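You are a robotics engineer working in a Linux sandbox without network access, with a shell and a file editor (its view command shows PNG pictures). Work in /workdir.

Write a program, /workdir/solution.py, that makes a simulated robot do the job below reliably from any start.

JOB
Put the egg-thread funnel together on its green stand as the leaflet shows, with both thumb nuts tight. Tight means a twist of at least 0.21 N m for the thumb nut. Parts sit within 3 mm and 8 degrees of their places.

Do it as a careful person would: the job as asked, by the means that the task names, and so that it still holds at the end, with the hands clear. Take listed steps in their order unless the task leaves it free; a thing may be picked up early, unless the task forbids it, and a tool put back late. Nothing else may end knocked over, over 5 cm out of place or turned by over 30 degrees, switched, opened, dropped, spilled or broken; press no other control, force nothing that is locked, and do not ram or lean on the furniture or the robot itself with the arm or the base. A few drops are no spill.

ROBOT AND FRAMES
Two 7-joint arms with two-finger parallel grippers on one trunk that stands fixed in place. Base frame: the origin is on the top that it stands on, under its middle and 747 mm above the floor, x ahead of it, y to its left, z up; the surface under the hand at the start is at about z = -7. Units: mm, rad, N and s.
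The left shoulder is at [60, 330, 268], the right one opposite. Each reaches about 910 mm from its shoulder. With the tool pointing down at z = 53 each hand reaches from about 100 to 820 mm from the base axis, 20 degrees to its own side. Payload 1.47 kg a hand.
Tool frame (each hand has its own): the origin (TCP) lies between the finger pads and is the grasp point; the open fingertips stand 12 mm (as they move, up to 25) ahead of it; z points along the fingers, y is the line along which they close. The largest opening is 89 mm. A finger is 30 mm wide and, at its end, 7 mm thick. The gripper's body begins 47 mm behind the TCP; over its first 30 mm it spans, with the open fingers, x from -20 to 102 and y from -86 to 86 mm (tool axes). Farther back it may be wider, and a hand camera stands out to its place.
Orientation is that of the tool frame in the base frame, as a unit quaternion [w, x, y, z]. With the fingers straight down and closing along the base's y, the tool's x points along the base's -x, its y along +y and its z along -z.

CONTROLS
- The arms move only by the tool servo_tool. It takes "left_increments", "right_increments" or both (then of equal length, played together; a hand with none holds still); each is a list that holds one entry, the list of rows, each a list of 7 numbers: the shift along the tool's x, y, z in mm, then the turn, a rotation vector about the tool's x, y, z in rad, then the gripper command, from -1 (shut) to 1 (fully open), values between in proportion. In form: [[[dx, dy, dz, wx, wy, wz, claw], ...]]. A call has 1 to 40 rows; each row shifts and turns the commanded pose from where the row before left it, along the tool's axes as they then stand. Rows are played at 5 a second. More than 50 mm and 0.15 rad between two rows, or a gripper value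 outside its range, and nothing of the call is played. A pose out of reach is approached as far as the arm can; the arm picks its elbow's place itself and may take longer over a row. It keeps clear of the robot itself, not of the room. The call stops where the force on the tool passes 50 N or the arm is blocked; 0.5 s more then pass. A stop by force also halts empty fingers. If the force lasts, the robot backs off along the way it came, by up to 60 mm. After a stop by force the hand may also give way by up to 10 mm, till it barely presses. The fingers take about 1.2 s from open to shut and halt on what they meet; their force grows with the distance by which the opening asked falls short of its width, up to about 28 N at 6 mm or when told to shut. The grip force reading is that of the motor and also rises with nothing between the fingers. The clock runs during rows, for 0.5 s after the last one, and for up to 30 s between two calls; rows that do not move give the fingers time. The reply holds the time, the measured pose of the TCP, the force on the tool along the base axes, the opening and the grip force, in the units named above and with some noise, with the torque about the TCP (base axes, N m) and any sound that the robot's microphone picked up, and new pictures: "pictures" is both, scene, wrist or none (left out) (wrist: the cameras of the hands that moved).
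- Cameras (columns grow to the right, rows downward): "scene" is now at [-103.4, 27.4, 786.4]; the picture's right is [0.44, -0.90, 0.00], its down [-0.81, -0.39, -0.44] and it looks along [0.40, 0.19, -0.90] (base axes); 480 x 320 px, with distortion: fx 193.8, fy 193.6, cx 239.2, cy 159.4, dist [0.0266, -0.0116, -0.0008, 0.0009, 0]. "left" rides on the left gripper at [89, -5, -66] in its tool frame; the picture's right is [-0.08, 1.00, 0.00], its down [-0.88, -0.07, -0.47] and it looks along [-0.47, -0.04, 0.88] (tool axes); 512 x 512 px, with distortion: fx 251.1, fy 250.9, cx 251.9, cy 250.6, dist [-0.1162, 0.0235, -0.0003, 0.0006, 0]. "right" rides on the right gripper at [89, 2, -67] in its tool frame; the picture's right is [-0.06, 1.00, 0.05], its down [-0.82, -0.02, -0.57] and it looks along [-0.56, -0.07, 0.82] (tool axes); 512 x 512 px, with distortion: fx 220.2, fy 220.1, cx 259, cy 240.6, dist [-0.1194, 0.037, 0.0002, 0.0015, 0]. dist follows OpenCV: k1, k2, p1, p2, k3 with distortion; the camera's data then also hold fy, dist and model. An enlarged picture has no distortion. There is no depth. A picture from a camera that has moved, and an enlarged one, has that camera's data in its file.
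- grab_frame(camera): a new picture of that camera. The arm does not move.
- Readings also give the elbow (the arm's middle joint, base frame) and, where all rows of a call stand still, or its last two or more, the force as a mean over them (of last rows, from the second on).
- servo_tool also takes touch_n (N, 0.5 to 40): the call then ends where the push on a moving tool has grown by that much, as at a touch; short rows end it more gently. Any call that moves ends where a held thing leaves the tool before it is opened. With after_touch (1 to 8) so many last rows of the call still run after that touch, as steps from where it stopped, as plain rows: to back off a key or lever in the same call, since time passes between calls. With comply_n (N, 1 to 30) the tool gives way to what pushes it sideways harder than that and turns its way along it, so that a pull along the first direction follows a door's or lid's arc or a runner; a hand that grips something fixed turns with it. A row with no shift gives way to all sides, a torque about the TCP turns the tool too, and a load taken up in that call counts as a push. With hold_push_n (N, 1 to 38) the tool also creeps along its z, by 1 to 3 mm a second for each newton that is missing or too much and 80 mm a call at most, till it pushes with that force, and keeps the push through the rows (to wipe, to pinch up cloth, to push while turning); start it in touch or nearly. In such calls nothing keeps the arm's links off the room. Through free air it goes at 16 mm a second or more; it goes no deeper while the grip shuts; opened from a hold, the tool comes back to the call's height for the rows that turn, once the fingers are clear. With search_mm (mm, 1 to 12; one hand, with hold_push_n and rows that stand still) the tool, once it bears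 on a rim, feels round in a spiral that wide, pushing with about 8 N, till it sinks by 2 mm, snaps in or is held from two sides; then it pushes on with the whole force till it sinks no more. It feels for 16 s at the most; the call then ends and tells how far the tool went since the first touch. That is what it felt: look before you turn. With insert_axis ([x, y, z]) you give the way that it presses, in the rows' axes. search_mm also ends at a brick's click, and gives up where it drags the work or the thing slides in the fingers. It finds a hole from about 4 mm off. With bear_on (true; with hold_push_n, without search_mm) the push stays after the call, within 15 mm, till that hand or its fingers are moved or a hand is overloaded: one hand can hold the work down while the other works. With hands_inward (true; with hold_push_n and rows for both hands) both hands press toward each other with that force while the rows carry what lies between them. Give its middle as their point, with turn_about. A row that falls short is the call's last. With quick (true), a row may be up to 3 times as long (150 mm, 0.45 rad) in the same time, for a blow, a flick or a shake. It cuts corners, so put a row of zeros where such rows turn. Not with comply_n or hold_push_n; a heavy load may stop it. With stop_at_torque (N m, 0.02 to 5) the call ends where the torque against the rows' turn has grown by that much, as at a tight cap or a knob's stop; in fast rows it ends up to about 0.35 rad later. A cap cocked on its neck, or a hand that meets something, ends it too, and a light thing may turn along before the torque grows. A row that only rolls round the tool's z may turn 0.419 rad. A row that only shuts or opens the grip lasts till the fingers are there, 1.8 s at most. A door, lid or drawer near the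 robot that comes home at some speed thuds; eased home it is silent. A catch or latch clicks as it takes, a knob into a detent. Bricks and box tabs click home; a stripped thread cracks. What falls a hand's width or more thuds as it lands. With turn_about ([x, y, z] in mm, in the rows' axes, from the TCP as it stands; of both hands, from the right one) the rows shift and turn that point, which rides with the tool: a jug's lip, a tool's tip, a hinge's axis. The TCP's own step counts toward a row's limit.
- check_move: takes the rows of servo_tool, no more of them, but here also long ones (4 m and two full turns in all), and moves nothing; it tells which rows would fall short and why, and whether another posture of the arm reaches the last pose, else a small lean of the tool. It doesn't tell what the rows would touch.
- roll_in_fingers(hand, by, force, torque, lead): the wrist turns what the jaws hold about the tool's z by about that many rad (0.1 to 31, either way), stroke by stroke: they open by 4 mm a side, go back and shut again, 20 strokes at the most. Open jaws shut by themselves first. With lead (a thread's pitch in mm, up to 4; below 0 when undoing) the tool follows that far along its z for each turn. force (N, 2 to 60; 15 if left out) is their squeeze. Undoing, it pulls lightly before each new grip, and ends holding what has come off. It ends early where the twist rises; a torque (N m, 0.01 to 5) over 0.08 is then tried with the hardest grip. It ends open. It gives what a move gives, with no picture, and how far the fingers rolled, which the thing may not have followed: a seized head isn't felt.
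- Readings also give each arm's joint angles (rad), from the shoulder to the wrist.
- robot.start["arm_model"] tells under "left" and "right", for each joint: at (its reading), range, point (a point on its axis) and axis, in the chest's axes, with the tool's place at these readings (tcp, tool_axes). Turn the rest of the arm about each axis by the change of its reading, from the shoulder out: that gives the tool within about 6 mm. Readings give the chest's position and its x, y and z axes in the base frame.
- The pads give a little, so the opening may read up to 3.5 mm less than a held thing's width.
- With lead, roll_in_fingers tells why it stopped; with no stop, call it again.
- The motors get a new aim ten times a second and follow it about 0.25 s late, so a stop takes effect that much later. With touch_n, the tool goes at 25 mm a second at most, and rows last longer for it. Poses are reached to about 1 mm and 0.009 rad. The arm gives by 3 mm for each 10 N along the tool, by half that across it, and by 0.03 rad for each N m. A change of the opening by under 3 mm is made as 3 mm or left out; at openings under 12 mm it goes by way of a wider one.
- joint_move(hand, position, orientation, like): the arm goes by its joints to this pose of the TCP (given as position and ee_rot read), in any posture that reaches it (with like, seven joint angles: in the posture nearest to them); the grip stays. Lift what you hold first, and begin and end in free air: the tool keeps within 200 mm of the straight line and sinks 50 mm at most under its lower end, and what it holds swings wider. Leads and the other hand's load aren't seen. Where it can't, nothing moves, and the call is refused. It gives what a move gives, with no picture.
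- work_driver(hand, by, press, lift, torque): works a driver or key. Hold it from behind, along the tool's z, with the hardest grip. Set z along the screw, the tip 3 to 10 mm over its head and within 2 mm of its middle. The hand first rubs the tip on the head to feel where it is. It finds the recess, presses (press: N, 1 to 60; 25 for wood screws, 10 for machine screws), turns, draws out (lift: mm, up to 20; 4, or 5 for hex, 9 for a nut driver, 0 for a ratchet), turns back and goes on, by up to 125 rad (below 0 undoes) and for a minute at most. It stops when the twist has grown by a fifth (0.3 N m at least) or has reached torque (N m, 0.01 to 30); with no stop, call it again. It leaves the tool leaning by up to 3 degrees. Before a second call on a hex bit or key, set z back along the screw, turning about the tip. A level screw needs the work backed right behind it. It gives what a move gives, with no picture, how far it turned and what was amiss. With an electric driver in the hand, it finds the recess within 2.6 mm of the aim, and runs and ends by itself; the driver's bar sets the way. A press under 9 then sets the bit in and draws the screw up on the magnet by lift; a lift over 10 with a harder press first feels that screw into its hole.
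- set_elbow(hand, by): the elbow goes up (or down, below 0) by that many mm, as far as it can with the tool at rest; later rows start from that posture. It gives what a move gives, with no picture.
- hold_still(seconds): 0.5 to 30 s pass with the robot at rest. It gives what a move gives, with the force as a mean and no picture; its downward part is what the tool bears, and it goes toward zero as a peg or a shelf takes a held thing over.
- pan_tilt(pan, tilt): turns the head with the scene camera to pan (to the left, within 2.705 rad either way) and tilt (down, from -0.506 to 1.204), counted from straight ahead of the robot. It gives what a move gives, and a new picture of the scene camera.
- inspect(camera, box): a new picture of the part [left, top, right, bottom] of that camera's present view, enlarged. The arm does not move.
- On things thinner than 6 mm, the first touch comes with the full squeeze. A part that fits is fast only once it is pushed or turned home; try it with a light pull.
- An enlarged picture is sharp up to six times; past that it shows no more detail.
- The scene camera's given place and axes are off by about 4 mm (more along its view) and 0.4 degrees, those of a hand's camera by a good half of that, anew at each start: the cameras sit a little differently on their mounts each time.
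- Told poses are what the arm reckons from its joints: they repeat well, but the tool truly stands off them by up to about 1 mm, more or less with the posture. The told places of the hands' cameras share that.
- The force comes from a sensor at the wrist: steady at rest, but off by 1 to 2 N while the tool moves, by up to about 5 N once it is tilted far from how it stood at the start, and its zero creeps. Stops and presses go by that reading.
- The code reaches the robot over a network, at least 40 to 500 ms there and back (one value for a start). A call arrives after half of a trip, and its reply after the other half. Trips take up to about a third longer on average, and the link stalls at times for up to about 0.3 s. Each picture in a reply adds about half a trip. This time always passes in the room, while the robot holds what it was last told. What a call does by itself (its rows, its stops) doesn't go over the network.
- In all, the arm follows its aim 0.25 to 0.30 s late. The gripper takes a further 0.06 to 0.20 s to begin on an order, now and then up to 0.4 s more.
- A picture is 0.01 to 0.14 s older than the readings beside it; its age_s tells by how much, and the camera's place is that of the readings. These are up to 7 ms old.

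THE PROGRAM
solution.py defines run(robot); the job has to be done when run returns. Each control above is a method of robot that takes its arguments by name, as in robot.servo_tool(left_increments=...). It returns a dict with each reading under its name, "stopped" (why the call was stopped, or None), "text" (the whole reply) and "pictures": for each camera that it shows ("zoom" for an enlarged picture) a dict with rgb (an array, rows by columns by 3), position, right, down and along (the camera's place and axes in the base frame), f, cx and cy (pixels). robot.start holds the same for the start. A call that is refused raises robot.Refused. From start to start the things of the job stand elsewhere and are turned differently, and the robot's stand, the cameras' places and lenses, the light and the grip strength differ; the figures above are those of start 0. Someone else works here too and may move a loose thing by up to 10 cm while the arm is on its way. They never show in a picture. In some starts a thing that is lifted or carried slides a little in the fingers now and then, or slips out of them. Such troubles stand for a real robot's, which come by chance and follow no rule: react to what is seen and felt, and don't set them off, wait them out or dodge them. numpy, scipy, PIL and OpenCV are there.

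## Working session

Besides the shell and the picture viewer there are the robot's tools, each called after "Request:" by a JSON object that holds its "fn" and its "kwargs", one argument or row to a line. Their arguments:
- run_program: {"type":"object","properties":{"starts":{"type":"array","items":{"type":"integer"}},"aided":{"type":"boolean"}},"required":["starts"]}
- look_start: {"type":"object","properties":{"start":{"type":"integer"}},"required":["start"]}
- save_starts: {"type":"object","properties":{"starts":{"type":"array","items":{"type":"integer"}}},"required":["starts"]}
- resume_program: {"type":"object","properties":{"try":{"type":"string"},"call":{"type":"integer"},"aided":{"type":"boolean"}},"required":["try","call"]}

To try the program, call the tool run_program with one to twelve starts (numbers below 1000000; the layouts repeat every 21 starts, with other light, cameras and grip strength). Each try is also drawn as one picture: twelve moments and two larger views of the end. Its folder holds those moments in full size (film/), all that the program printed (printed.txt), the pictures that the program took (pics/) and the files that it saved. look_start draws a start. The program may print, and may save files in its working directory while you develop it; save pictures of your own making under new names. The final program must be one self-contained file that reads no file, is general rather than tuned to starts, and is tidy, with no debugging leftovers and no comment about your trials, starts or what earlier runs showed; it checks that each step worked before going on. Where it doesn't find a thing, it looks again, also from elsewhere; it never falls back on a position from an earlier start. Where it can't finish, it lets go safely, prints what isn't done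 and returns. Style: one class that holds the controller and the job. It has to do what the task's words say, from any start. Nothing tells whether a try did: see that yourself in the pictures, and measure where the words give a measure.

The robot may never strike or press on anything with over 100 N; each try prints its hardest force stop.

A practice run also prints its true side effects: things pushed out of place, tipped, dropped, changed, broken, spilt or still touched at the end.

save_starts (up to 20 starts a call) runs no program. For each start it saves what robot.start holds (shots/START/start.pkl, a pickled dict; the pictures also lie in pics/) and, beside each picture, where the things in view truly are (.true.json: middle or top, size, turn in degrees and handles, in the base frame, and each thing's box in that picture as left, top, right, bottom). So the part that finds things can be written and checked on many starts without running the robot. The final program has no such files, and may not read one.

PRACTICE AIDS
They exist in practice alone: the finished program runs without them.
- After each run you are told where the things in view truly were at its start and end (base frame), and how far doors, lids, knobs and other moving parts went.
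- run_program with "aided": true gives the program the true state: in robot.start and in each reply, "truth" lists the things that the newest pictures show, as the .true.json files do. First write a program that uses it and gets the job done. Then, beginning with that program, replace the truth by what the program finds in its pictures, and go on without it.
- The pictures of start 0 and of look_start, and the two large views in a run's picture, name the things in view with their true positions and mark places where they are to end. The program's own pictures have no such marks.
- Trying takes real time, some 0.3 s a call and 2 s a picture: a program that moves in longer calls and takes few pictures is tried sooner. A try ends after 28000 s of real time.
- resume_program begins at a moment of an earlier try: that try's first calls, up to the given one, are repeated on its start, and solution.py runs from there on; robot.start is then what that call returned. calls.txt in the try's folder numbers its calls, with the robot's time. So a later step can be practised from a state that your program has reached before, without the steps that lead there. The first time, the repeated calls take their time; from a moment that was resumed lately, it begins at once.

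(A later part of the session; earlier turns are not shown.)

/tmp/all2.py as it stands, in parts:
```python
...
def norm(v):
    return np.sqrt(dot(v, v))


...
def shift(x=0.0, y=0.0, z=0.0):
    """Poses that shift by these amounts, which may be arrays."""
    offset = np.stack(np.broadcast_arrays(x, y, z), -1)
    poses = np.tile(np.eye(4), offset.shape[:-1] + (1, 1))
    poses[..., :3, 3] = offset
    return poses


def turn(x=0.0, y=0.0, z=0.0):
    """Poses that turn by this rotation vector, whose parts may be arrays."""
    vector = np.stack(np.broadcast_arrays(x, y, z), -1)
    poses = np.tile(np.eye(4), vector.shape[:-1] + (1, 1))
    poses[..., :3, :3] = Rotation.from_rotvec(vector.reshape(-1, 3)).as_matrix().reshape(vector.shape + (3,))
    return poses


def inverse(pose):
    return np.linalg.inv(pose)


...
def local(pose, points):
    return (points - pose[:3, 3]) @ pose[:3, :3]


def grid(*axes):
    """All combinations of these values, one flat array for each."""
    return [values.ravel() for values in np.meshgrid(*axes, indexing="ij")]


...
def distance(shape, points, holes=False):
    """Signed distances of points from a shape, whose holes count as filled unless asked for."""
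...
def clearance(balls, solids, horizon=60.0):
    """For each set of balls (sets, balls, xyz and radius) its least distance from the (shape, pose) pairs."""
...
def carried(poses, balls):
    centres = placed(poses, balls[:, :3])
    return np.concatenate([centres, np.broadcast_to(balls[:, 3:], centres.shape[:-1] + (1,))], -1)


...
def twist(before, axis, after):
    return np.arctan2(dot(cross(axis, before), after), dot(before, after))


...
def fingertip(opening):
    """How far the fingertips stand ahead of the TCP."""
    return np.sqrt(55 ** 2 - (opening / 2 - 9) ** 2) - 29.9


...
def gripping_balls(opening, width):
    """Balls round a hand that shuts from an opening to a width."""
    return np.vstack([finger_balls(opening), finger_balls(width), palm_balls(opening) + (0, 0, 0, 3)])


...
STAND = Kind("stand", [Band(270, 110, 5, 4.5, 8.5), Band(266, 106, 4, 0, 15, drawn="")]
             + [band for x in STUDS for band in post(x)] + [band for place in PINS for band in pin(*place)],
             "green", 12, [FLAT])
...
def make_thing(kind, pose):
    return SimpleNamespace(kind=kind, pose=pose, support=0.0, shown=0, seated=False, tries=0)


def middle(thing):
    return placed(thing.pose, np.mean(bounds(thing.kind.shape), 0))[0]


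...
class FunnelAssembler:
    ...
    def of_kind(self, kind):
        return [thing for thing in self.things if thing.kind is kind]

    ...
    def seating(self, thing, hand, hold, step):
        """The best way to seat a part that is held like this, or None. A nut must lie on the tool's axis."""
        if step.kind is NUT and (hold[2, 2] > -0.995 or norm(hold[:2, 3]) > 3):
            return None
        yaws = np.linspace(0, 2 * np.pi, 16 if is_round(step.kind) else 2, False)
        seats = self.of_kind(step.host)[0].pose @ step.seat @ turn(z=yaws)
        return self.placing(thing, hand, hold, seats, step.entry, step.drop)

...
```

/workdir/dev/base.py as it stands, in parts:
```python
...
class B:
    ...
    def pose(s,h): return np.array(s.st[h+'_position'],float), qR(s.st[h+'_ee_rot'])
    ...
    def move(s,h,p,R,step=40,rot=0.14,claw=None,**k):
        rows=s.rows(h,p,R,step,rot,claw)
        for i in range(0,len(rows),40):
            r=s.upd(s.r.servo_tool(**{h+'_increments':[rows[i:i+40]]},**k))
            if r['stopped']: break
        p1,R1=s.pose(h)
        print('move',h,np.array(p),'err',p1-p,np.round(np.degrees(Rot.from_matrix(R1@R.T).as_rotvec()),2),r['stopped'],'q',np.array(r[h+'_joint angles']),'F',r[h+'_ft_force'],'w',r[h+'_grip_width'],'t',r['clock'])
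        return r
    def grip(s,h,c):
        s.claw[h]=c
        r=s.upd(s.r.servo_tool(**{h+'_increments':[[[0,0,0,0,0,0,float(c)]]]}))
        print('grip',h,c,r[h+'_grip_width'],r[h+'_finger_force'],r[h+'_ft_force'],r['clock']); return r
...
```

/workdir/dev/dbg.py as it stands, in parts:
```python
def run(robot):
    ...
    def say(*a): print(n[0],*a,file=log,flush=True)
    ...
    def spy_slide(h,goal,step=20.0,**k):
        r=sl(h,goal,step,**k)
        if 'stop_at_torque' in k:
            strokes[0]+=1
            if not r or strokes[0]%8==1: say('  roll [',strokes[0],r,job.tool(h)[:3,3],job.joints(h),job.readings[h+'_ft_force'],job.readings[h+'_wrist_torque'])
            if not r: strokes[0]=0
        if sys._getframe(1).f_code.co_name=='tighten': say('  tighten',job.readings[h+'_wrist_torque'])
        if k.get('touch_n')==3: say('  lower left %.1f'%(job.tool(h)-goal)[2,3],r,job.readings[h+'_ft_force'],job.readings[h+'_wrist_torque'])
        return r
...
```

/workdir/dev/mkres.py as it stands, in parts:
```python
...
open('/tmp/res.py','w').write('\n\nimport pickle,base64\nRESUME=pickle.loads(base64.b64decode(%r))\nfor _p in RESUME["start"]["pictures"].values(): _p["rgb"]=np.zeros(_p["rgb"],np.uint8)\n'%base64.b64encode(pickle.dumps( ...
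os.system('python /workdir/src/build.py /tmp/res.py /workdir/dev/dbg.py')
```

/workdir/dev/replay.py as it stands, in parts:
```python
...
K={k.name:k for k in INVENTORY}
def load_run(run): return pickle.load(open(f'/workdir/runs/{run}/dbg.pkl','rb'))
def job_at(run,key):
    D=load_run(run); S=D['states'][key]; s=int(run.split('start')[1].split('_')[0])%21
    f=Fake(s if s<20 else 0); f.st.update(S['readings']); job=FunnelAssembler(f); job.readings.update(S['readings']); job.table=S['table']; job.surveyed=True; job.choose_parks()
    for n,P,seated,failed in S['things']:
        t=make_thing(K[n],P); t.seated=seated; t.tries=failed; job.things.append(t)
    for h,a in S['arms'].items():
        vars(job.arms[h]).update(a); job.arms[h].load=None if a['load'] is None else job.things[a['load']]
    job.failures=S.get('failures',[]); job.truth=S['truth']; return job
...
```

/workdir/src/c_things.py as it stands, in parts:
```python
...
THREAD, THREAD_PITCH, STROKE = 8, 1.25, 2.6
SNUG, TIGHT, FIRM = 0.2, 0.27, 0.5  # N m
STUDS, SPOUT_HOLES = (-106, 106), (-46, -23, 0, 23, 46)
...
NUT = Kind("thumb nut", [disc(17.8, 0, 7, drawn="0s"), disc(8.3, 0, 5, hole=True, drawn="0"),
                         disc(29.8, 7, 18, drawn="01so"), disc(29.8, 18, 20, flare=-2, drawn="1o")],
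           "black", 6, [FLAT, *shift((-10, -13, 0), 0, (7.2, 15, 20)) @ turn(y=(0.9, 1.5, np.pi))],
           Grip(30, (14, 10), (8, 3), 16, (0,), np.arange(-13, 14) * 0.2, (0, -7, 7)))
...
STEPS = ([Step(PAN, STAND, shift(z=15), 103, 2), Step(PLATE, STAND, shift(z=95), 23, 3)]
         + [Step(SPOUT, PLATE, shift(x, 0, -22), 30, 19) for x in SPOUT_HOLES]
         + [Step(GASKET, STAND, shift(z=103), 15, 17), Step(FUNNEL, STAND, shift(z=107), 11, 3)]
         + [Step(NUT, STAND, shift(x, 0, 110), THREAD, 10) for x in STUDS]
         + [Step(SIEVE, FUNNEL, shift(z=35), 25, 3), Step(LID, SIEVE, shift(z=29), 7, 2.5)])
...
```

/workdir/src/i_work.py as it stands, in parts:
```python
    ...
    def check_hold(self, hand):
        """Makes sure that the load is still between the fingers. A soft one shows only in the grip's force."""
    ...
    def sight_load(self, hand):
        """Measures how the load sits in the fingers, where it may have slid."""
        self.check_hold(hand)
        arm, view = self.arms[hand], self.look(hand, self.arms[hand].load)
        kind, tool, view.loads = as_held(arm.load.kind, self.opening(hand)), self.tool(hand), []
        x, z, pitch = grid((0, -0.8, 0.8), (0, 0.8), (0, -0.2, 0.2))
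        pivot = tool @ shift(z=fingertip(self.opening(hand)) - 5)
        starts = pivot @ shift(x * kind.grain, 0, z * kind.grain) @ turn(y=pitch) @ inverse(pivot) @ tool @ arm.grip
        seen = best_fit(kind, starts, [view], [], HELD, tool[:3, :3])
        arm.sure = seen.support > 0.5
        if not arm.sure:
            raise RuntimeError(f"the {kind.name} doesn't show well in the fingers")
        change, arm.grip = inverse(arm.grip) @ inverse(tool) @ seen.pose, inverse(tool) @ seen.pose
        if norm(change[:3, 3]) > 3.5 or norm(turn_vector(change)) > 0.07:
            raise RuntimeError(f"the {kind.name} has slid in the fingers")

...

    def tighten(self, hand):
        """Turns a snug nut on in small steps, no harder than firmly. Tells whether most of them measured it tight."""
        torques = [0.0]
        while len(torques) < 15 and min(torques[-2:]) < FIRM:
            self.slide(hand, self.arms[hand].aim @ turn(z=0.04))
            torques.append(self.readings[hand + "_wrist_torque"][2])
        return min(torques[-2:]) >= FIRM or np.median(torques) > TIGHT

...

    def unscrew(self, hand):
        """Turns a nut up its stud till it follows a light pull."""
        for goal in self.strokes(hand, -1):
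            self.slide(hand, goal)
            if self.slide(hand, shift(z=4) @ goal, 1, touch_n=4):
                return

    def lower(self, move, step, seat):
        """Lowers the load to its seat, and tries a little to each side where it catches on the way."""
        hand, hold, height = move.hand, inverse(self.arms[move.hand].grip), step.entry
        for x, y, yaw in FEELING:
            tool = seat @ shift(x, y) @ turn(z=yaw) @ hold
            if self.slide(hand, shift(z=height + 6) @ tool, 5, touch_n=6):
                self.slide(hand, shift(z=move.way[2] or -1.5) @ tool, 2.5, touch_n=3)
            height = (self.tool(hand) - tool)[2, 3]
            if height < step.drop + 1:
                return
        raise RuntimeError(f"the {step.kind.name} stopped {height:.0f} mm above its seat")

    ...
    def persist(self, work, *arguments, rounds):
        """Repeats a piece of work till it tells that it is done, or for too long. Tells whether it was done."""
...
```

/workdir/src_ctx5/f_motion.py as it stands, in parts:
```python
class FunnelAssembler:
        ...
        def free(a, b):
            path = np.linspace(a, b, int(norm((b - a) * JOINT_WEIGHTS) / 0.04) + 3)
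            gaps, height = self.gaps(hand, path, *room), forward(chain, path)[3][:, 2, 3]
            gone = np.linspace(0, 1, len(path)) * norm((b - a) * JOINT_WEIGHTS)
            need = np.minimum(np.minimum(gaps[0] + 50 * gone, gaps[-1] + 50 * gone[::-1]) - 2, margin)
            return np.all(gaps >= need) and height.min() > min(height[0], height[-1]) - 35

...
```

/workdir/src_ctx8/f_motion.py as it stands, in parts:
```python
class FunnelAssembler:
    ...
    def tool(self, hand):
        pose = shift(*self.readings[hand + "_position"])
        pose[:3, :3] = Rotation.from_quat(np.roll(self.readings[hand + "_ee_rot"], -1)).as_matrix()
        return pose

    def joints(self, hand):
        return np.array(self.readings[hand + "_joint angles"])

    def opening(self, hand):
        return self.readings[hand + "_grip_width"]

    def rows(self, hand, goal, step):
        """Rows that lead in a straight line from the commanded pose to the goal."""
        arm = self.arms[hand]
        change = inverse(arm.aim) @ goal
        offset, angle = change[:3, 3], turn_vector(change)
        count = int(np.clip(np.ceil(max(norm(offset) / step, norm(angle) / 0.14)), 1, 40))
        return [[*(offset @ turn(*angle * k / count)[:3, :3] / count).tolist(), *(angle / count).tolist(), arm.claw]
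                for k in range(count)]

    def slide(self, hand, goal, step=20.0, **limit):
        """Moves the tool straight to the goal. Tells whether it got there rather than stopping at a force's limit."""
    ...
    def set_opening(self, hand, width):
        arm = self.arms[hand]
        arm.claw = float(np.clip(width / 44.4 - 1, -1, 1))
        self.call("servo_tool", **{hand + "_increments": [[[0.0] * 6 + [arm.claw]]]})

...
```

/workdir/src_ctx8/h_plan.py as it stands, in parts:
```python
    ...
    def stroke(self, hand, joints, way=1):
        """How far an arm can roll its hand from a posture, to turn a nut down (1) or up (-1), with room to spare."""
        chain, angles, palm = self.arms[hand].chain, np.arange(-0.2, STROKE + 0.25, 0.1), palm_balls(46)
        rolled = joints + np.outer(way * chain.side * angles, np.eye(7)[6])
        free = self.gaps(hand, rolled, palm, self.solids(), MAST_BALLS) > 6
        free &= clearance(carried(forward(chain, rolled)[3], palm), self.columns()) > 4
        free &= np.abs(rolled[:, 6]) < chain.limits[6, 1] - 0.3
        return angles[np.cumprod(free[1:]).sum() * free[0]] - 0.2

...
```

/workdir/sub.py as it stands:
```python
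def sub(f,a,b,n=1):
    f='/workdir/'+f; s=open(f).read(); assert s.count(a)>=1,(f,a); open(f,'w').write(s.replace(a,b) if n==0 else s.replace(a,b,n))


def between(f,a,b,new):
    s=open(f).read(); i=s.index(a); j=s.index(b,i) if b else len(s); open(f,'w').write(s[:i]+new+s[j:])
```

```bash
cd /workdir && for d in runs/0{34,41,44}*; do echo -n "$d "; grep "let_go w 2[89]\|let_go w 30" $d/log.txt | awk '{printf "%s ", $6}'; echo; done; grep -n "thumb nut\|roll \[\|ERROR\|lower" runs/044_start225/log.txt | sed -n '8,60p' | cut -c1-200
```

```text
runs/034_start1 27.7 
runs/034_start11 27.8 
runs/034_start13 28.1 
runs/034_start14 28.6 27.8 27.3 28.1 27.6 27.7 27.7 
runs/034_start16 28.1 
runs/034_start3 27.8 28.3 
runs/041_start10 27.9 28.0 28.3 
runs/041_start12 24.9 24.9 
runs/041_start14 
runs/041_start18 24.4 24.0 
runs/041_start2 27.8 27.3 27.7 28.0 
runs/041_start4 28.4 27.9 
runs/044_start215 27.8 27.6 
runs/044_start216 25.2 25.5 
runs/044_start218 28.2 27.4 
runs/044_start219 27.7 27.6 
runs/044_start224 28.0 27.7 
runs/044_start225 27.8 28.3 27.9 28.2 
96:297   ERROR the left hand was stopped: stopped in row 3 (left hand): the held thing left the tool; the commanded pose is now the measured one
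99:298   ERROR the gasket isn't in the fingers
115:328   lower left 5.6 False [0.6, 0.3, -0.1] [-0.04, 0.09, 0.0]
127:352   lower left 12.4 False [0.6, -0.3, -3.0] [0.02, 0.07, -0.01]
128:354   lower left 12.3 False [0.5, 0.3, -3.0] [0.06, 0.09, 0.02]
129:356   lower left 2.2 False [0.7, 0.1, -2.6] [-0.08, 0.13, -0.03]
133:360 do_step thumb nut t 551
134:360 pick thumb nut [ 315.1 -274.8    0.9] left p-0 c3.2 w46 t 551
135:364   fit sight thumb nut sup 0.60 moved [-0.1  0.7  0.2] [ 0. -0. -0.] err [ 0.  -0.1  1.1] tilt 0.0/0
136:364   fit sight thumb nut sup 0.64 moved [ 0.6 -0.2  1.2] [-2.  -1.5 -0. ] err [ 0.6 -0.3  2.3] tilt 2.5/0
137:366   fit sight thumb nut sup 0.66 moved [ 0.  -0.2  0.3] [ 0.  0. -0.] err [ 0.  -0.2  1.4] tilt 0.0/0
138:366   fit sight thumb nut sup 0.68 moved [ 0.9 -0.2  1.1] [-1.1 -0.7  0. ] err [ 0.9 -0.5  2.5] tilt 1.3/0
139:371 do_step thumb nut t 570
140:371 seat thumb nut p-0 ^0 t 570
142:381   fit sight_load thumb nut sup 0.74 moved [ 0.4 -1.2 -0. ] [ 0.1  0.3 -0. ] err [ 0.8 -0.3  1.5] tilt 0.4/0
143:383   lower left 9.2 False [1.1, -0.1, 1.0] [0.0, 0.11, 0.0]
144:385   roll [ 1 True [298.9 276.1 139.4] [ 0.8 -0.8 -0.6  2.9 -0.5  1.  -1.3] [1.9, -0.2, -3.0] [0.02, 0.18, 0.0]
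145:417   roll [ 9 True [298.8 276.1 135.4] [ 0.7 -0.8 -0.6  2.9 -0.5  1.  -1.3] [2.1, -1.2, 0.4] [0.0, 0.25, -0.03]
147:441   roll [ 15 False [298.6 276.5 133.9] [ 0.5 -0.7 -0.3  2.9 -0.2  0.9 -0.3] [1.3, 1.2, 0.2] [-0.05, 0.17, -0.01]
163:461   fit check_seat thumb nut sup 0.71 moved [0.8 0.2 0.6] [-0.3 -0.5 -0. ] err [ 0.1 -0.4  1.6] tilt 0.6/0
164:461 do_step thumb nut t 775
165:461 pick thumb nut [ 394.1 -230.7    1. ] right p0 c1.1 w46 t 775
166:467   fit sight thumb nut sup 0.65 moved [-0.4  1.   0.2] [-0. -0.  0.] err [-0.3  0.3  1.1] tilt 0.0/0
167:467   fit sight thumb nut sup 0.68 moved [-0.2 -0.5  1. ] [-3.1  0.2  0. ] err [-0.5 -0.2  2.1] tilt 3.1/0
168:469   fit sight thumb nut sup 0.67 moved [-0.2  0.5  0.4] [ 0. -0.  0.] err [-0.5  0.8  1.5] tilt 0.0/0
169:469   fit sight thumb nut sup 0.70 moved [-0.4 -0.8  1. ] [-1.  -0.5 -0. ] err [-0.9 -0.   2.5] tilt 1.1/0
170:474 do_step thumb nut t 800
171:474 seat thumb nut p-0 ^4 t 800
173:485   fit sight_load thumb nut sup 0.74 moved [-0.7  0.   1. ] [-0.2  0.4  0. ] err [-0.8  1.   2.6] tilt 0.6/0
174:487   lower left 5.6 False [-0.1, -0.8, 0.8] [0.04, -0.08, 0.0]
175:489   roll [ 1 True [277.8  64.7 142.2] [ 1.   0.   0.   2.3 -0.   0.8  0.6] [-0.2, -1.8, 3.2] [0.04, -0.05, 0.0]
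178:494   ERROR the thumb nut didn't get tight
179:494 do_step thumb nut t 833
180:494 pick thumb nut [276.7  65.  121.4] left p0 c1.8 w46 t 833
181:502   fit sight thumb nut sup 0.31 moved [-10.4  -8.1  -3.3] [-0.   0.  -0.1] err [ -32.7 -219.1    8.1] tilt 0.3/0
182:502   ERROR the thumb nut isn't where it was
183:502 do_step thumb nut t 854
184:503 find_again thumb nut t 855
185:519   fit find_again thumb nut sup 0.52 moved [ 1.6 -2.4 -1.4] [  62.8 -167.9    1.2] err [ -41.8 -326.5 -110.2] tilt 1.1/0
186:519   fit find_again thumb nut sup 0.48 moved [-0.5  2.1  4.4] [  45.3   47.  -133. ] err [ -42.3 -324.5 -105.8] tilt 51.0/0
188:521   fit find_again thumb nut sup 0.57 moved [-2.3 -0.2  0.1] [-0.  -0.1 -0. ] err [ -19.9 -331.1 -109. ] tilt 179.9/0
189:521   fit find_again thumb nut sup 0.43 moved [-3.   8.3  5.4] [-102.    -7.3  -19.1] err [ -23.  -322.8 -103.6] tilt 78.4/0
191:529   fit find_again thumb nut sup 0.17 moved [  7.9   1.  -11.7] [26.9 80.4 25.7] err [  49.1 -126.3   -3.3] tilt 2.3/90
192:529   fit find_again thumb nut sup 0.27 moved [-1.6 -3.3  0.5] [-86.3 -40.8 -99.6] err [  47.5 -129.6   -2.8] tilt 81.5/90
194:535   fit find_again thumb nut sup 0.16 moved [2.1 2.1 0.3] [ 0.7 -0.2 -0. ] err [ 69.3 -76.8  -5.4] tilt 0.8/90
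195:535   fit find_again thumb nut sup 0.26 moved [1.5 3.4 3.1] [  91.7   42.2 -101.9] err [ 70.8 -73.4  -2.3] tilt 83.7/90
197:542   fit find_again thumb nut sup 0.21 moved [ 1.3 -1.7  0.4] [3.7 1.8 7.4] err [  17.1 -230.5 -106.3] tilt 54.9/0
198:542   fit find_again thumb nut sup 0.28 moved [ 4.   0.5 -0.9] [  2.  -10.2 -87.3] err [  21.1 -230.1 -107.2] tilt 63.2/0
200:597   fit find_again thumb nut sup 0.49 moved [ 1.2 -2.2 -3. ] [-75.4  45.9 -65.5] err [ 1.3 -0.  -2.2] tilt 6.2/90
201:597   fit find_again thumb nut sup 0.60 moved [ 1.9 -2.3  1.5] [-28.4 -84.5 -60.1] err [ 3.2 -2.3 -0.7] tilt 87.7/90
203:597 pick thumb nut [385.2 292.7   6.6] left p40 c4.9 w46 t 1053
204:601   fit sight thumb nut sup 0.72 moved [-2.3  1.3 -0.4] [-3.9 -3.1 -0.4] err [ 0.9 -1.   1.2] tilt 90.9/90
205:601   fit sight thumb nut sup 0.72 moved [ 1.9 -2.3  4.9] [-97.6  46.7  95.7] err [ 0.9 -1.   1.4] tilt 91.0/90
```

```bash
cd /workdir && cp -r src src_ctx9 && python - <<'EOF'
from sub import sub, between
between('src/i_work.py','    def tighten(self, hand):','    def unscrew(self, hand):','''    def start_thread(self, hand, free):
        """Gives the nut in the fingers a first stroke. Tells whether it then resists a light pull, and if so lets go.

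        Needs the upward force that the hand felt while it was free.
        """
        self.check_hold(hand)
        arm, start = self.arms[hand], self.arms[hand].aim
        self.slide(hand, shift(z=-0.5) @ start @ turn(z=self.stroke(hand, self.joints(hand))), stop_at_torque=SNUG)
        self.slide(hand, shift(z=2) @ arm.aim, 1)
        if self.upward_force(hand) > free - 2.5:
            return False
        self.slide(hand, shift(z=-2) @ arm.aim, 1)
        self.set_opening(hand, NUT.grip.width + 10)
        self.slide(hand, shift(z=fingertip(NUT.grip.width) + 5.5 - inverse(arm.grip)[2, 3]) @ start)
        return True

    def strokes(self, hand, way):
        """Grips a nut anew for each tool pose that it gives: the end of a stroke down (1) or up (-1) the thread."""
        start, stroke = self.arms[hand].aim, self.stroke(hand, self.joints(hand), way)
        lead = THREAD_PITCH * stroke / (2 * np.pi)
        for travel in np.arange(lead, THREAD + 5, lead):
            self.set_opening(hand, 0)
            if self.opening(hand) < NUT.grip.width - 4:
                return
            level = shift(z=-way * min(travel, THREAD)) @ start
            yield level @ turn(z=way * stroke)
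            self.set_opening(hand, NUT.grip.width + 10)
            self.slide(hand, level)

    def tighten(self, hand):
        """Turns a snug nut on in small steps till it is firm or has long slipped in the fingers. Returns the twist."""
        torques = [0.0]
        while len(torques) < 21 and sum(torques[-3:]) / 3 < FIRM:
            self.slide(hand, self.arms[hand].aim @ turn(z=0.04))
            torques.append(self.readings[hand + "_wrist_torque"][2])
        return np.convolve(torques, np.ones(3) / 3).max()

    def screw_on(self, hand):
        """Turns a nut that has taken the thread down its stud. Tells whether it got tight, and not too soon."""
        top, snug = self.tool(hand)[2, 3], False
        for goal in self.strokes(hand, 1):
            if snug and self.tighten(hand) > TIGHT:
                return top - goal[2, 3] > THREAD / 2
            snug = not self.slide(hand, goal, stop_at_torque=SNUG)
        return False

''')
sub('src/i_work.py','''            if self.slide(hand, shift(z=height + 6) @ tool, 5, touch_n=6):
                self.slide(hand, shift(z=move.way[2] or -1.5) @ tool, 2.5, touch_n=3)
            height = (self.tool(hand) - tool)[2, 3]
            if height < step.drop + 1:
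                return
''','''            above, free = self.slide(hand, shift(z=height + 6) @ tool, 5, touch_n=6), self.upward_force(hand)
            if above:
                self.slide(hand, shift(z=move.way[2] or -1.5) @ tool, 2.5, touch_n=3)
            height = (self.tool(hand) - tool)[2, 3]
            if height < step.drop + 1 and (step.kind is not NUT or self.start_thread(hand, free)):
                return
''')
sub('src/f_motion.py','''    def rows(self, hand, goal, step):''','''    def upward_force(self, hand):
        return self.readings[hand + "_ft_force"][2]

    def rows(self, hand, goal, step):''')
sub('src/h_plan.py','return angles[np.cumprod(free[1:]).sum() * free[0]] - 0.2','return max(angles[np.cumprod(free[1:]).sum() * free[0]] - 0.2, 0.4)')
sub('src/c_things.py','SNUG, TIGHT, FIRM = 0.2, 0.27, 0.5','SNUG, TIGHT, FIRM = 0.2, 0.27, 0.44')
sub('src/i_work.py','grid((0, -0.8, 0.8), (0, 0.8), (0, -0.2, 0.2))','grid((0, -0.8, 0.8), (0, 0.8, 1.6), (0, -0.2, 0.2))')
sub('dev/dbg.py','''        if k.get('touch_n')==3:''','''        if sys._getframe(1).f_code.co_name=='start_thread': say('  thread',job.tool(h)[:3,3],job.readings[h+'_ft_force'])
        if k.get('touch_n')==3:''')
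EOF
cat > dev/x_start.py <<'EOF'
import sys
G=job.lower.__func__.__globals__
G['FEELING']=((3.5,0,0),(-3.5,0,0),(0,3.5,0),(0,-3.5,0),(2.5,0,0),(-2.5,0,0),(0,2.5,0),(0,-2.5,0))+G['FEELING']
say('RESULT',job.persist(job.do_step,STEPS[0],rounds=3))
EOF
sed -n '472,477p' runs/044_start225/calls.txt; python dev/mkres.py 044_start225 474 dev/x_start.py
```

```text
472 796.9 s servo_tool
473 798.3 s servo_tool
474 799.9 s servo_tool
475 802.4 s joint_move
476 804.5 s joint_move
477 806.6 s joint_move
(474, 'do_step')
```

Request:
{"fn": "resume_program", "kwargs": {
  "try": "044_start225",
  "call": 474,
  "aided": true
}}

```text
start 225: the program ran to its end; ended at 1032 s after 95 calls; force stops 0; side effects: fios nut is still touched; picture: runs/046_start225/film.png
truly, at the start (base frame, mm): drip pan middle [380.0, -6.0, 3.0], turned -105.0 degrees; spout plate middle [215.0, 556.0, 12.0], turned 56.0 degrees; gasket middle [272.0, 484.0, 10.0], turned 60.0 degrees; copper funnel middle [525.0, 486.0, 20.0], turned 100.0 degrees; brass spout middle [42.0, -156.0, -4.0], turned -42.0 degrees; brass spout middle [110.0, -128.0, -4.0], turned -135.0 degrees; brass spout middle [151.0, 211.0, -4.0], turned 171.0 degrees; brass spout middle [485.0, -9.0, -4.0], turned -170.0 degrees; brass spout middle [151.0, -3.0, -4.0], turned 99.0 degrees; yolk sieve middle [486.0, -115.0, 8.0], turned -162.0 degrees; funnel lid middle [425.0, 175.0, 6.0], turned -131.0 degrees; thumb nut middle [315.0, -274.0, 0.0], turned -167.0 degrees; thumb nut middle [394.0, -230.0, 0.0], turned 100.0 degrees; funnel stand middle [288.0, 170.0, 50.0], turned -96.0 degrees; spout rack middle [249.0, -131.0, 8.0], turned -104.0 degrees; leaflet middle [655.0, 142.0, 123.0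], turned -101.0 degrees
truly, at the end (base frame, mm): drip pan middle [287.0, 171.0, 17.0], turned -96.0 degrees; spout plate middle [288.0, 171.0, 89.0], turned -96.0 degrees; gasket middle [287.0, 170.0, 95.0], turned -96.0 degrees; copper funnel middle [287.0, 171.0, 127.0], turned 84.0 degrees; brass spout middle [287.0, 170.0, 84.0], turned -64.0 degrees; brass spout middle [290.0, 193.0, 84.0], turned -67.0 degrees; brass spout middle [283.0, 124.0, 84.0], turned -171.0 degrees; brass spout middle [293.0, 216.0, 84.0], turned -51.0 degrees; yolk sieve middle [486.0, -115.0, 8.0], turned -162.0 degrees; funnel lid middle [425.0, 175.0, 6.0], turned -131.0 degrees; thumb nut middle [299.0, 276.0, 110.0], turned -148.0 degrees; thumb nut middle [427.0, -293.0, 82.0], turned -107.0 degrees; spout rack middle [249.0, -131.0, 8.0], turned -104.0 degrees
Trying again: the thumb nut stopped 10 mm above its seat.
Trying again: the thumb nut has slid in the fingers.
calls 569 clock 1031.6
```

```bash
cd /workdir && grep -v "roll" runs/046_start225/log.txt | cut -c1-150
```

```text
474 do_step thumb nut t 797
474 seat thumb nut p-0 ^4 t 797
484   fit sight_host stand sup 0.76 moved [1.3 0.6 0.1] [-0.  -0.   0.2] err [0.8 0.5 0.2] tilt 0.0/0
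485   fit sight_load thumb nut sup 0.73 moved [-0.9  0.2  0.9] [-0.3  0.3  0. ] err [-1.3  0.6  1.9] tilt 0.3/0
487   lower left 5.1 False [-0.2, -0.4, 0.7] [0.07, -0.07, 0.0]
488   thread [281.7  64.6 140.9] [-0.4, -0.9, 0.4]
489   thread [281.6  64.6 143.1] [-0.2, -0.3, -0.3]
491   lower left 5.5 False [-0.4, -0.4, 0.4] [0.05, -0.04, 0.0]
492   thread [273.9  65.4 142.3] [-0.5, -0.7, 2.9]
493   thread [273.8  65.1 142.8] [-0.3, -0.7, 0.2]
495   lower left 6.0 False [-0.4, -0.3, 0.7] [0.05, -0.05, 0.0]
496   thread [278.2  67.4 141.3] [-0.2, -0.5, 0.0]
497   thread [277.6  68.4 144.6] [-0.4, -0.6, -0.1]
499   lower left 6.2 False [-0.4, -1.0, 0.8] [0.09, -0.03, 0.01]
500   thread [277.4  60.8 142.6] [-0.6, -0.4, -0.1]
501   thread [277.2  60.7 144.5] [-0.7, -0.5, -0.1]
503   lower left 6.1 False [-0.3, -0.7, 1.1] [0.09, -0.04, 0.0]
504   thread [279.7  64.  142.1] [-0.5, -0.5, 0.2]
505   thread [280.   64.  143.8] [-0.2, -0.7, -0.1]
507   lower left 5.6 False [-1.1, -0.8, 0.6] [0.1, -0.1, 0.0]
508   thread [274.9  65.4 141.8] [-0.4, -0.6, 0.3]
509   thread [274.7  65.3 143.5] [-0.7, -0.5, 0.1]
511   lower left 5.9 False [-0.8, -0.5, 0.8] [0.09, -0.11, -0.01]
512   thread [278.6  67.2 141.9] [-0.6, -0.3, -0.2]
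513   thread [278.6  67.1 143.7] [-0.6, -0.4, -0.4]
515   lower left 6.0 False [-0.5, -0.8, 0.6] [0.1, -0.08, 0.0]
516   thread [277.2  61.9 141.5] [-0.7, -0.5, 0.1]
517   thread [277.2  61.9 144.6] [-0.6, -0.6, 0.0]
519   lower left 5.8 False [-0.6, -1.0, 0.5] [0.14, -0.09, -0.01]
520   thread [277.2  64.5 141.8] [-0.7, -0.5, -0.1]
521   thread [276.9  64.9 144. ] [-0.8, -0.7, -0.2]
523   lower left 6.1 False [-0.5, -0.2, 0.9] [0.06, -0.1, -0.01]
524   thread [279.3  64.7 142. ] [-0.5, -0.8, 0.0]
525   thread [279.4  64.5 143.8] [-0.6, -0.6, 0.0]
527   lower left 5.8 False [-0.7, -0.6, 0.6] [0.08, -0.05, -0.01]
528   thread [275.9  64.6 141.4] [-0.2, -0.8, 0.2]
529   thread [275.7  65.3 143.4] [-0.3, -0.5, 0.1]
531   lower left 5.8 False [-0.6, -0.9, 0.6] [0.13, -0.08, 0.0]
532   thread [277.6  66.5 141.6] [-0.2, -0.3, 0.1]
533   thread [277.6  66.7 143.5] [-0.3, -0.6, 0.0]
535   lower left 5.8 False [-0.5, -0.8, 1.1] [0.08, -0.04, 0.0]
536   thread [277.2  63.2 141.9] [-0.5, -0.7, 0.3]
537   thread [277.2  62.9 144.1] [-0.4, -0.4, 0.0]
539   lower left 5.8 False [-0.8, -0.2, 0.5] [0.05, -0.08, -0.01]
540   thread [277.7  64.8 142.1] [-0.5, -0.6, -0.1]
541   thread [277.3  65.  143.7] [-0.6, -0.5, -0.1]
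543   lower left 5.7 False [-0.8, -0.6, 0.8] [0.11, -0.11, 0.01]
544   thread [277.8  65.7 141.8] [-0.6, -1.0, -0.1]
545   thread [277.7  65.2 143.8] [-0.7, -0.9, -0.1]
545   ERROR the thumb nut stopped 10 mm above its seat
545 do_step thumb nut t 985
546 seat thumb nut p-0 ^4 t 990
551   fit sight_host stand sup 0.78 moved [ 0.2 -0.2 -0. ] [ 0. -0. -0.] err [1.  0.3 0.2] tilt 0.0/0
552   fit sight_load thumb nut sup 0.69 moved [0.3 0.3 1.7] [ 1.9 -7.7 -0.2] err [-1.5  0.4  2.9] tilt 7.9/14
552   ERROR the thumb nut has slid in the fingers
552 do_step thumb nut t 995
552 lay_down right t 995
556 let_go w 29.5 f 27.9 z 3.2 t 1010
558 pick thumb nut [ 430.2 -290.8    0.9] right p0 c1.9 w46 t 1013
562   fit sight thumb nut sup 0.63 moved [-2. -2. -0.] [-0.  0.  0.] err [0.1 0.2 0.9] tilt 0.0/0
562   fit sight thumb nut sup 0.63 moved [-0.  0. -0.] [-0.1  1.2  0. ] err [0.1 0.2 0.9] tilt 1.2/0
564   fit sight thumb nut sup 0.65 moved [-0.2  0.2  0. ] [0. 0. 0.] err [-0.   0.4  0.9] tilt 0.0/0
564   fit sight thumb nut sup 0.66 moved [-0.1  0.5 -0.6] [2.4 1.3 0. ] err [-0.1  0.8  0.4] tilt 2.8/0
569 RESULT False
```

```bash
cd /workdir && cat dev/replay.py | head -40; ls runs/046_start225/pics | head -20; ls runs/046_start225/film
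```

```text
exec(open('/workdir/dev/fake.py').read())
from PIL import Image
K={k.name:k for k in INVENTORY}
def load_run(run): return pickle.load(open(f'/workdir/runs/{run}/dbg.pkl','rb'))
def job_at(run,key):
    D=load_run(run); S=D['states'][key]; s=int(run.split('start')[1].split('_')[0])%21
    f=Fake(s if s<20 else 0); f.st.update(S['readings']); job=FunnelAssembler(f); job.readings.update(S['readings']); job.table=S['table']; job.surveyed=True; job.choose_parks()
    for n,P,seated,failed in S['things']:
        t=make_thing(K[n],P); t.seated=seated; t.tries=failed; job.things.append(t)
    for h,a in S['arms'].items():
        vars(job.arms[h]).update(a); job.arms[h].load=None if a['load'] is None else job.things[a['load']]
    job.failures=S.get('failures',[]); job.truth=S['truth']; return job
def bands(sh): return [Band(*b) for b in sh]
def get_view(run,m):
    v=SimpleNamespace(**m); v.loads=[(bands(sh),P) for sh,P in m['loads']]
    v.rgb=np.asarray(Image.open(sorted(glob.glob(f'/workdir/runs/{run}/pics/*.png'),key=lambda f:int(os.path.basename(f).split('_')[0]))[len(glob.glob(f'/workdir/runs/{run}/pics/000_*.png'))+m['file']]).convert('RGB'))
    v.tone=make_view(v.camera,dict(rgb=v.rgb,position=[0,0,0],right=[1,0,0],down=[0,1,0],along=[0,0,1],f=1,cx=0,cy=0)).tone; v.hue=v.free=None; return v
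def get_fit(run,F):
    return K[F['name']]._replace(shape=bands(F['shape'])),[get_view(run,m) for m in F['views']],[(bands(sh),P) for sh,P in F['scene']]
def overlay(v,kind,pose,scene,col=(0,255,255),im=None,gain=1.3):
    im=np.clip(v.rgb[:,:,::-1]*gain,0,255).astype(np.uint8) if im is None else im
    im=np.ascontiguousarray(im); draw(im,v,visible_edges(v,make_thing(kind,pose),scene)[0],col,r=0.9); return im
def json_views(run,job,lo,hi):
    out=[]
    for f in sorted(glob.glob(f'/workdir/runs/{run}/pics/*.json')):
        n,cam=os.path.basename(f)[:-5].split('_')
        if lo<=int(n)<=hi and cam in HANDS:
            p=json.load(open(f)); p['rgb']=np.asarray(Image.open(f[:-4]+'png').convert('RGB')); a=job.arms[cam]
            v=make_view(cam,p); v.balls=np.vstack([carried(v.eye@inverse(a.mount),hand_balls(30))[:-2],MAST_BALLS]+[job.body(h)[:8] for h in HANDS]); v.eye=v.eye@a.mount_error; v.rgb=p['rgb']; v.n=int(n); out.append(v)
    return out
530_right.json
530_right.png
533_right.json
533_right.png
535_zoom.json
535_zoom.png
604_right.json
604_right.png
606_zoom.json
606_zoom.png
616_zoom.json
616_zoom.png
618_zoom.json
618_zoom.png
00_0s.png
01_36s.png
02_61s.png
03_130s.png
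04_187s.png
05_259s.png
06_322s.png
07_443s.png
08_612s.png
09_799s.png
10_890s.png
11_1032s.png
```

View /workdir/runs/046_start225/film.png

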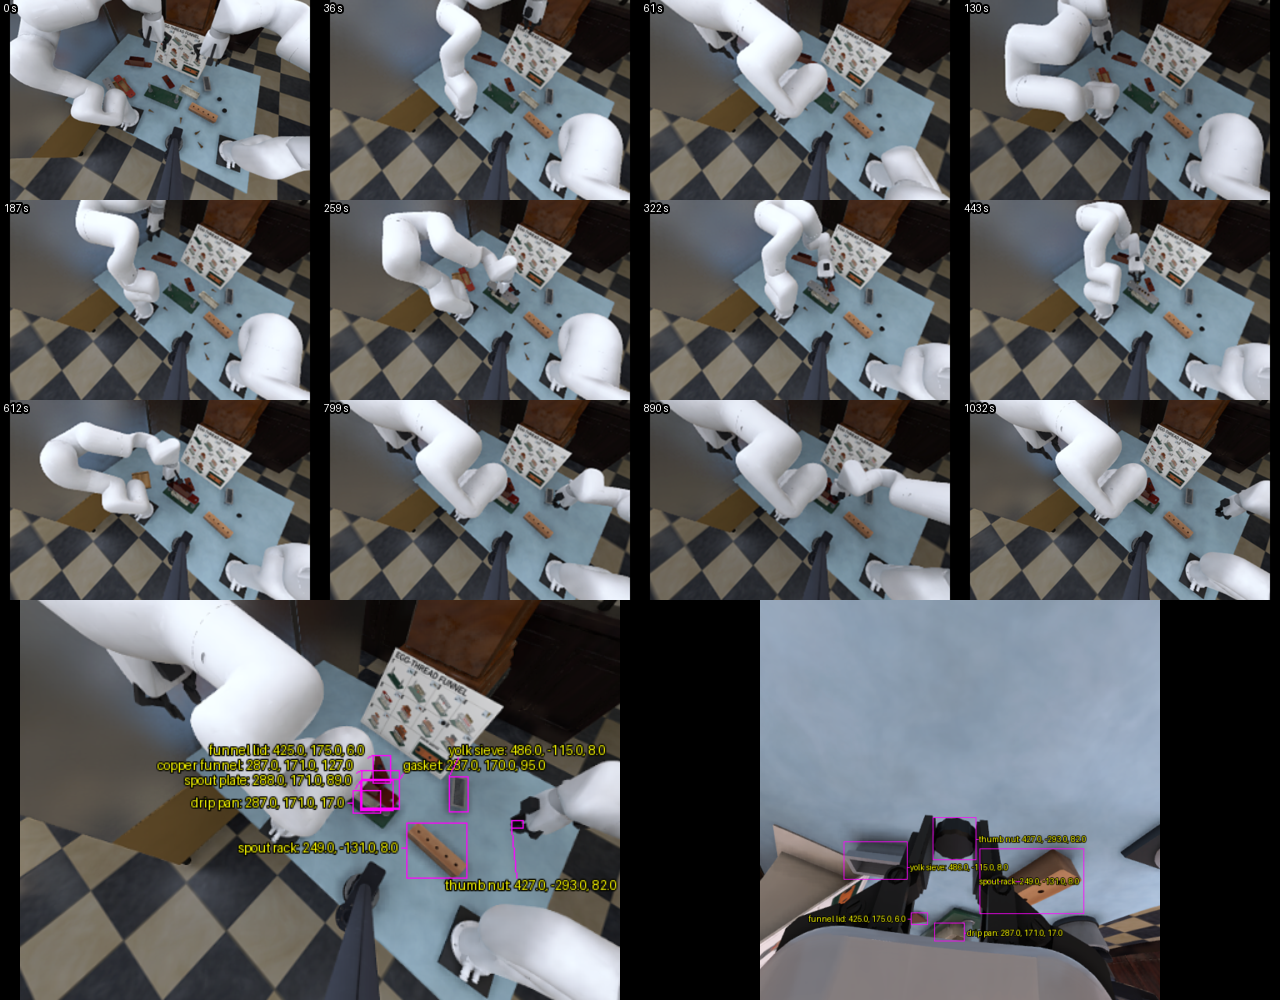

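```bash
cd /workdir && export OMP_NUM_THREADS=1 OPENBLAS_NUM_THREADS=1 && cat > /tmp/t.py <<'EOF'
exec(open('/workdir/dev/replay.py').read())
np.set_printoptions(precision=2,suppress=True,linewidth=200)
job=job_at('044_start225',(474,'seat'))
arm=job.arms['right']; print(arm.grip, job.table[2,3], fingertip(30))
step=[s for s in STEPS if s.kind is NUT][1]
m=job.seating(arm.load,'right',inverse(arm.grip),step); print(m.way,m.cost); T=m.pose@m.hold; print(T); print(job.of_kind(STAND)[0].pose)
balls=gripping_balls(44,30)
for t in job.things:
    if t is arm.load: continue
    c=clearance(carried(T[None],balls),[(t.kind.shape,t.pose)])[0]
    if c<20:
        B=carried(T,balls); d=distance(t.kind.shape,local(t.pose,B[:,:3]))-B[:,3]
        print(t.kind.name,c,balls[d.argmin()],t.pose[:3,3])
EOF
python /tmp/t.py
```

```text
[[-1.    0.   -0.    0.36]
 [ 0.    1.    0.   -0.  ]
 [ 0.    0.   -1.   31.29]
 [ 0.    0.    0.    1.  ]] -9.07174773134658 24.77174773134658
[0.  0.  4.5] 1.9914152806179433
[[ -0.99   0.11   0.   275.15]
 [  0.11   0.99   0.    64.55]
 [ -0.     0.    -1.   132.31]
 [  0.     0.     0.     1.  ]]
[[ -0.11   0.99  -0.   286.55]
 [ -0.99  -0.11   0.   169.99]
 [  0.     0.     1.    -8.98]
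 [  0.     0.     0.     1.  ]]
stand 10.992969986996611 [ 0.   15.   24.77  0.  ] [286.55 169.99  -8.98]
funnel -2.5277837676653414 [  6.    41.   -30.46   8.  ] [286.55 169.99  98.02]
spout plate 13.489584727343246 [ 15.   -15.    24.77   0.  ] [287.27 169.75  86.  ]
gasket 9.476701338098119 [ 15.   -15.    24.77   0.  ] [286.55 169.99  94.02]
```

```bash
cd /workdir && export OMP_NUM_THREADS=1 OPENBLAS_NUM_THREADS=1 && cat > dev/t_nut.py <<'EOF'
exec(open('/workdir/dev/replay.py').read())
np.set_printoptions(precision=1,suppress=True,linewidth=200)
import sys
name=sys.argv[1]; NAME={'funnel':'copper funnel','spout':'brass spout','sieve':'yolk sieve','lid':'funnel lid','stand':'funnel stand'}
rows=[]
for run in sorted(os.listdir('runs')):
    if run[:3] not in('034','041','044'): continue
    D=load_run(run); host=None
    for F in D['fits']:
        if F['who']=='sight_host': host=F
        if F['who']=='sight_load' and F['name']==name and F['support']>0.5:
            v=F['views'][0]; k=K[name]
            tr=[t for t in v['truth'] if t['name']==NAME.get(name,name)]
            if not tr: continue
            a,b=middle(make_thing(k,F['before'])),middle(make_thing(k,F['after']))
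            t=min(tr,key=lambda t:norm(b-t['centre'])); R=F['rest'][0]
            hs=[t for vv in host['views'] for t in vv['truth'] if t['name']==NAME.get(host['name'],host['name'])]
            he=(middle(make_thing(K[host['name']],host['after']))-hs[0]['centre'])@R if hs else np.full(3,np.nan)
            rows.append(np.r_[(a-t['centre'])@R,(b-t['centre'])@R,(b-a)@R,he])
            if len(sys.argv)>2: print(run,F['n'],v['camera'],'before',rows[-1][:3],'after',rows[-1][3:6],'moved',rows[-1][6:9],'host',he,len(host['views']),'%.2f'%F['support'])
rows=np.array(rows); print(len(rows),'median',np.nanmedian(rows,0)); print('sd',np.nanstd(rows,0))
EOF
python dev/t_nut.py "thumb nut" v; for n in spout funnel gasket "spout plate" sieve lid; do echo $n; python dev/t_nut.py "$n"; done
```

```text
034_start1 424 left before [ 0.7  0.1 -1. ] after [ 0.2  0.2 -0.6] moved [-0.5  0.1  0.4] host [-1.1 -0.3 -0.5] 2 0.75
034_start1 478 left before [ 0.5  0.2 -1.6] after [ 0.4  0.6 -1.3] moved [-0.1  0.4  0.3] host [-0.9  0.3 -0.6] 2 0.75
034_start11 354 left before [ 0.3 -0.3 -1.2] after [-0.3  0.2 -0.7] moved [-0.6  0.5  0.5] host [-0.7 -0.7 -0.1] 2 0.77
034_start11 409 left before [ 1.   0.1 -0.4] after [ 0.8  0.1 -0.2] moved [-0.2  0.1  0.2] host [-0.3 -0.  -0.3] 2 0.73
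034_start13 377 left before [ 1.2 -0.  -0.2] after [0.7 0.5 0.1] moved [-0.5  0.5  0.3] host [-0.7 -0.8  0.4] 2 0.75
034_start13 457 left before [-0.   0.  -0.3] after [-0.2 -0.  -0.3] moved [-0.2 -0.1 -0. ] host [-0.5 -0.   0.2] 2 0.75
034_start14 345 left before [-0.1  0.   1.2] after [-0.8  0.4 -0.5] moved [-0.7  0.3 -1.7] host [-0.7  0.1  0. ] 1 0.73
034_start14 424 left before [ 1.5  0.  -2.7] after [ 0.1  1.3 -1.2] moved [-1.3  1.3  1.5] host [-1.  -0.1 -0. ] 2 0.73
034_start16 389 right before [-0.3  0.8 -0.2] after [-0.3  0.6 -0.3] moved [-0.  -0.2 -0. ] host [-0.5 -0.3 -0.7] 2 0.73
034_start16 464 left before [ 0.2 -0.2 -0.5] after [-0.4 -0.2 -0.4] moved [-0.6  0.1  0.1] host [-0.5  0.1 -1. ] 2 0.72
034_start3 439 left before [-0.8  0.5  0.4] after [-0.   1.1  0. ] moved [ 0.8  0.6 -0.4] host [-0.6  0.4 -0.5] 2 0.75
034_start3 554 right before [ 0.2 -0.4  0.2] after [-0.1  0.1  0.4] moved [-0.2  0.5  0.2] host [-0.3 -0.6 -0.5] 2 0.77
041_start10 381 right before [ 0.2 -0.5 -1.3] after [ 0.7 -0.3 -1.8] moved [ 0.5  0.2 -0.5] host [-1.  -1.  -1.1] 2 0.71
041_start10 496 left before [-0.   0.  -0.3] after [-0.2  0.1 -0.8] moved [-0.2  0.1 -0.6] host [-0.8 -0.5 -1. ] 2 0.73
041_start12 438 right before [ 0.6  0.3 -2.2] after [ 0.6  0.5 -0.8] moved [0.  0.3 1.4] host [-0.9  0.2 -0. ] 2 0.69
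041_start12 528 right before [ 0.2  0.1 -0.1] after [-0.1  0.6 -0.1] moved [-0.3  0.5  0. ] host [ 0.6  0.  -0.1] 2 0.74
041_start18 356 left before [ 0.4  0.3 -1.1] after [ 0.5  0.3 -1.2] moved [ 0.1  0.  -0.1] host [-0.7 -0.7  0. ] 2 0.72
041_start18 445 left before [-0.6  0.2 -0.6] after [ 0.7  0.7 -1.4] moved [ 1.3  0.5 -0.7] host [-1.   0.2 -0.1] 2 0.73
041_start2 395 left before [ 0.5 -0.7 -4.1] after [ 1.1 -0.3 -1. ] moved [0.5 0.5 3.1] host [-0.6 -0.5 -0.3] 2 0.73
041_start2 535 right before [ 0.1  0.2 -1.5] after [ 0.8  0.2 -1.9] moved [ 0.7 -0.  -0.3] host [ 0.1  0.2 -0.5] 2 0.70
041_start2 666 right before [ 0.7  0.1 -3.8] after [ 0.9  0.1 -1.5] moved [0.2 0.  2.3] host [-0.4  0.  -0.5] 2 0.70
041_start4 386 left before [-0.2 -0.2  0.1] after [ 0.9  0.2 -0.8] moved [ 1.   0.5 -1. ] host [-0.7  0.5  0.4] 2 0.72
041_start4 475 left before [-0.9 -0.2  0.3] after [ 0.2 -0.1 -0.6] moved [ 1.1  0.1 -0.9] host [-0.7 -0.1  0.4] 2 0.72
044_start215 365 left before [ 0.5 -0.2 -1.1] after [ 0.4  0.6 -1. ] moved [-0.1  0.8  0.1] host [-0.1  0.2 -0.1] 2 0.68
044_start215 466 left before [-0.4 -0.4 -0.3] after [-0.5  0.  -0.1] moved [-0.1  0.4  0.2] host [ 0.3  0.4 -0.4] 2 0.71
044_start216 396 right before [-0.6 -0.2 -0.7] after [-0.3 -0.6 -1.6] moved [ 0.3 -0.4 -0.9] host [-0.7 -0.3  0.5] 2 0.70
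044_start216 510 right before [ 0.4 -0.3 -0.1] after [ 0.4 -0.2 -1.2] moved [-0.   0.  -1.1] host [-1.2 -0.9  0.3] 2 0.74
044_start218 383 right before [-0.3  0.4 -0.7] after [ 0.3  0.2 -1.6] moved [ 0.6 -0.2 -0.9] host [ 0.1  0.3 -0.2] 2 0.71
044_start218 539 right before [0.5 0.  0.1] after [ 0.4  0.  -0.7] moved [-0.   0.  -0.8] host [-0.1  0.  -0.2] 2 0.68
044_start219 543 left before [-0.2 -0.7  0.7] after [ 0.1  0.3 -0.7] moved [ 0.3  1.  -1.4] host [-0.   0.  -0.5] 2 0.72
044_start219 642 left before [-0.6  0.3 -0.7] after [-0.4  0.3 -0.4] moved [ 0.2 -0.   0.3] host [-1.   0.1 -0.6] 2 0.72
044_start224 340 left before [ 0.5  0.1 -0.8] after [ 0.7  0.6 -1.5] moved [ 0.2  0.5 -0.7] host [-0.3  1.  -0.7] 1 0.75
044_start224 489 right before [ 1.4 -0.3 -0.4] after [ 2.8 -0.1 -1.9] moved [ 1.3  0.2 -1.5] host [ 2.   0.  -0.6] 2 0.74
044_start225 381 left before [ 0.8 -0.5 -1.5] after [ 0.4  0.7 -1.5] moved [-0.5  1.2  0. ] host [-1.1 -0.2  0. ] 2 0.74
044_start225 485 right before [ 0.3  1.  -1.6] after [ 0.9  0.9 -2.6] moved [ 0.7 -0.  -1. ] host [-1.1 -0.3 -0.2] 2 0.74
044_start225 662 right before [ 0.4  0.3 -1.6] after [ 1.6  0.7 -2.4] moved [ 1.2  0.3 -0.8] host [ 0.   0.8 -0.2] 2 0.75
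36 median [ 0.2  0.  -0.7  0.4  0.2 -0.8  0.   0.2 -0.1 -0.7  0.  -0.2]
sd [0.6 0.4 1.1 0.7 0.4 0.7 0.6 0.4 1.  0.6 0.4 0.4]
spout
94 median [-0.6  0.1 -0.1 -0.3  0.3 -0.1  0.2  0.1 -0.   0.3  0.2 -0.6]
sd [0.6 0.5 0.8 0.8 0.5 0.8 0.8 0.3 0.9 0.4 0.5 0.5]
funnel
18 median [-0.1  0.1 -0.4 -0.1  0.1 -0.5  0.2  0.  -0.1  0.   0.  -0.1]
sd [0.5 0.4 1.4 0.4 0.4 0.4 0.3 0.2 1.2 0.3 0.5 0.4]
gasket
19 median [ 0.1 -0.  -0.7  0.  -0.  -0.6 -0.2  0.   0.1  0.1  0.   0. ]
sd [0.5 0.3 1.3 0.4 0.4 0.4 0.3 0.3 1.4 0.3 0.5 0.5]
spout plate
21 median [-0.2 -0.  -0.7  0.1  0.1 -0.6  0.1  0.1  0.1  0.   0.1 -0.2]
sd [0.5 0.4 2.7 0.4 0.4 0.4 0.4 0.4 2.6 0.3 0.5 0.4]
sieve
16 median [ 0.1  0.1 -0.7  0.   0.  -0.7 -0.  -0.1 -0.1  0.   0.  -0.6]
sd [0.4 0.5 0.5 0.3 0.5 0.5 0.3 0.3 0.2 0.3 0.4 0.4]
lid
16 median [-0.7  0.1  0.1 -0.2  0.1 -0.1  0.4  0.1 -0.3  0.3  0.1 -0.4]
sd [0.6 0.4 0.7 0.6 0.5 0.6 0.7 0.4 0.5 0.2 0.4 0.4]
```

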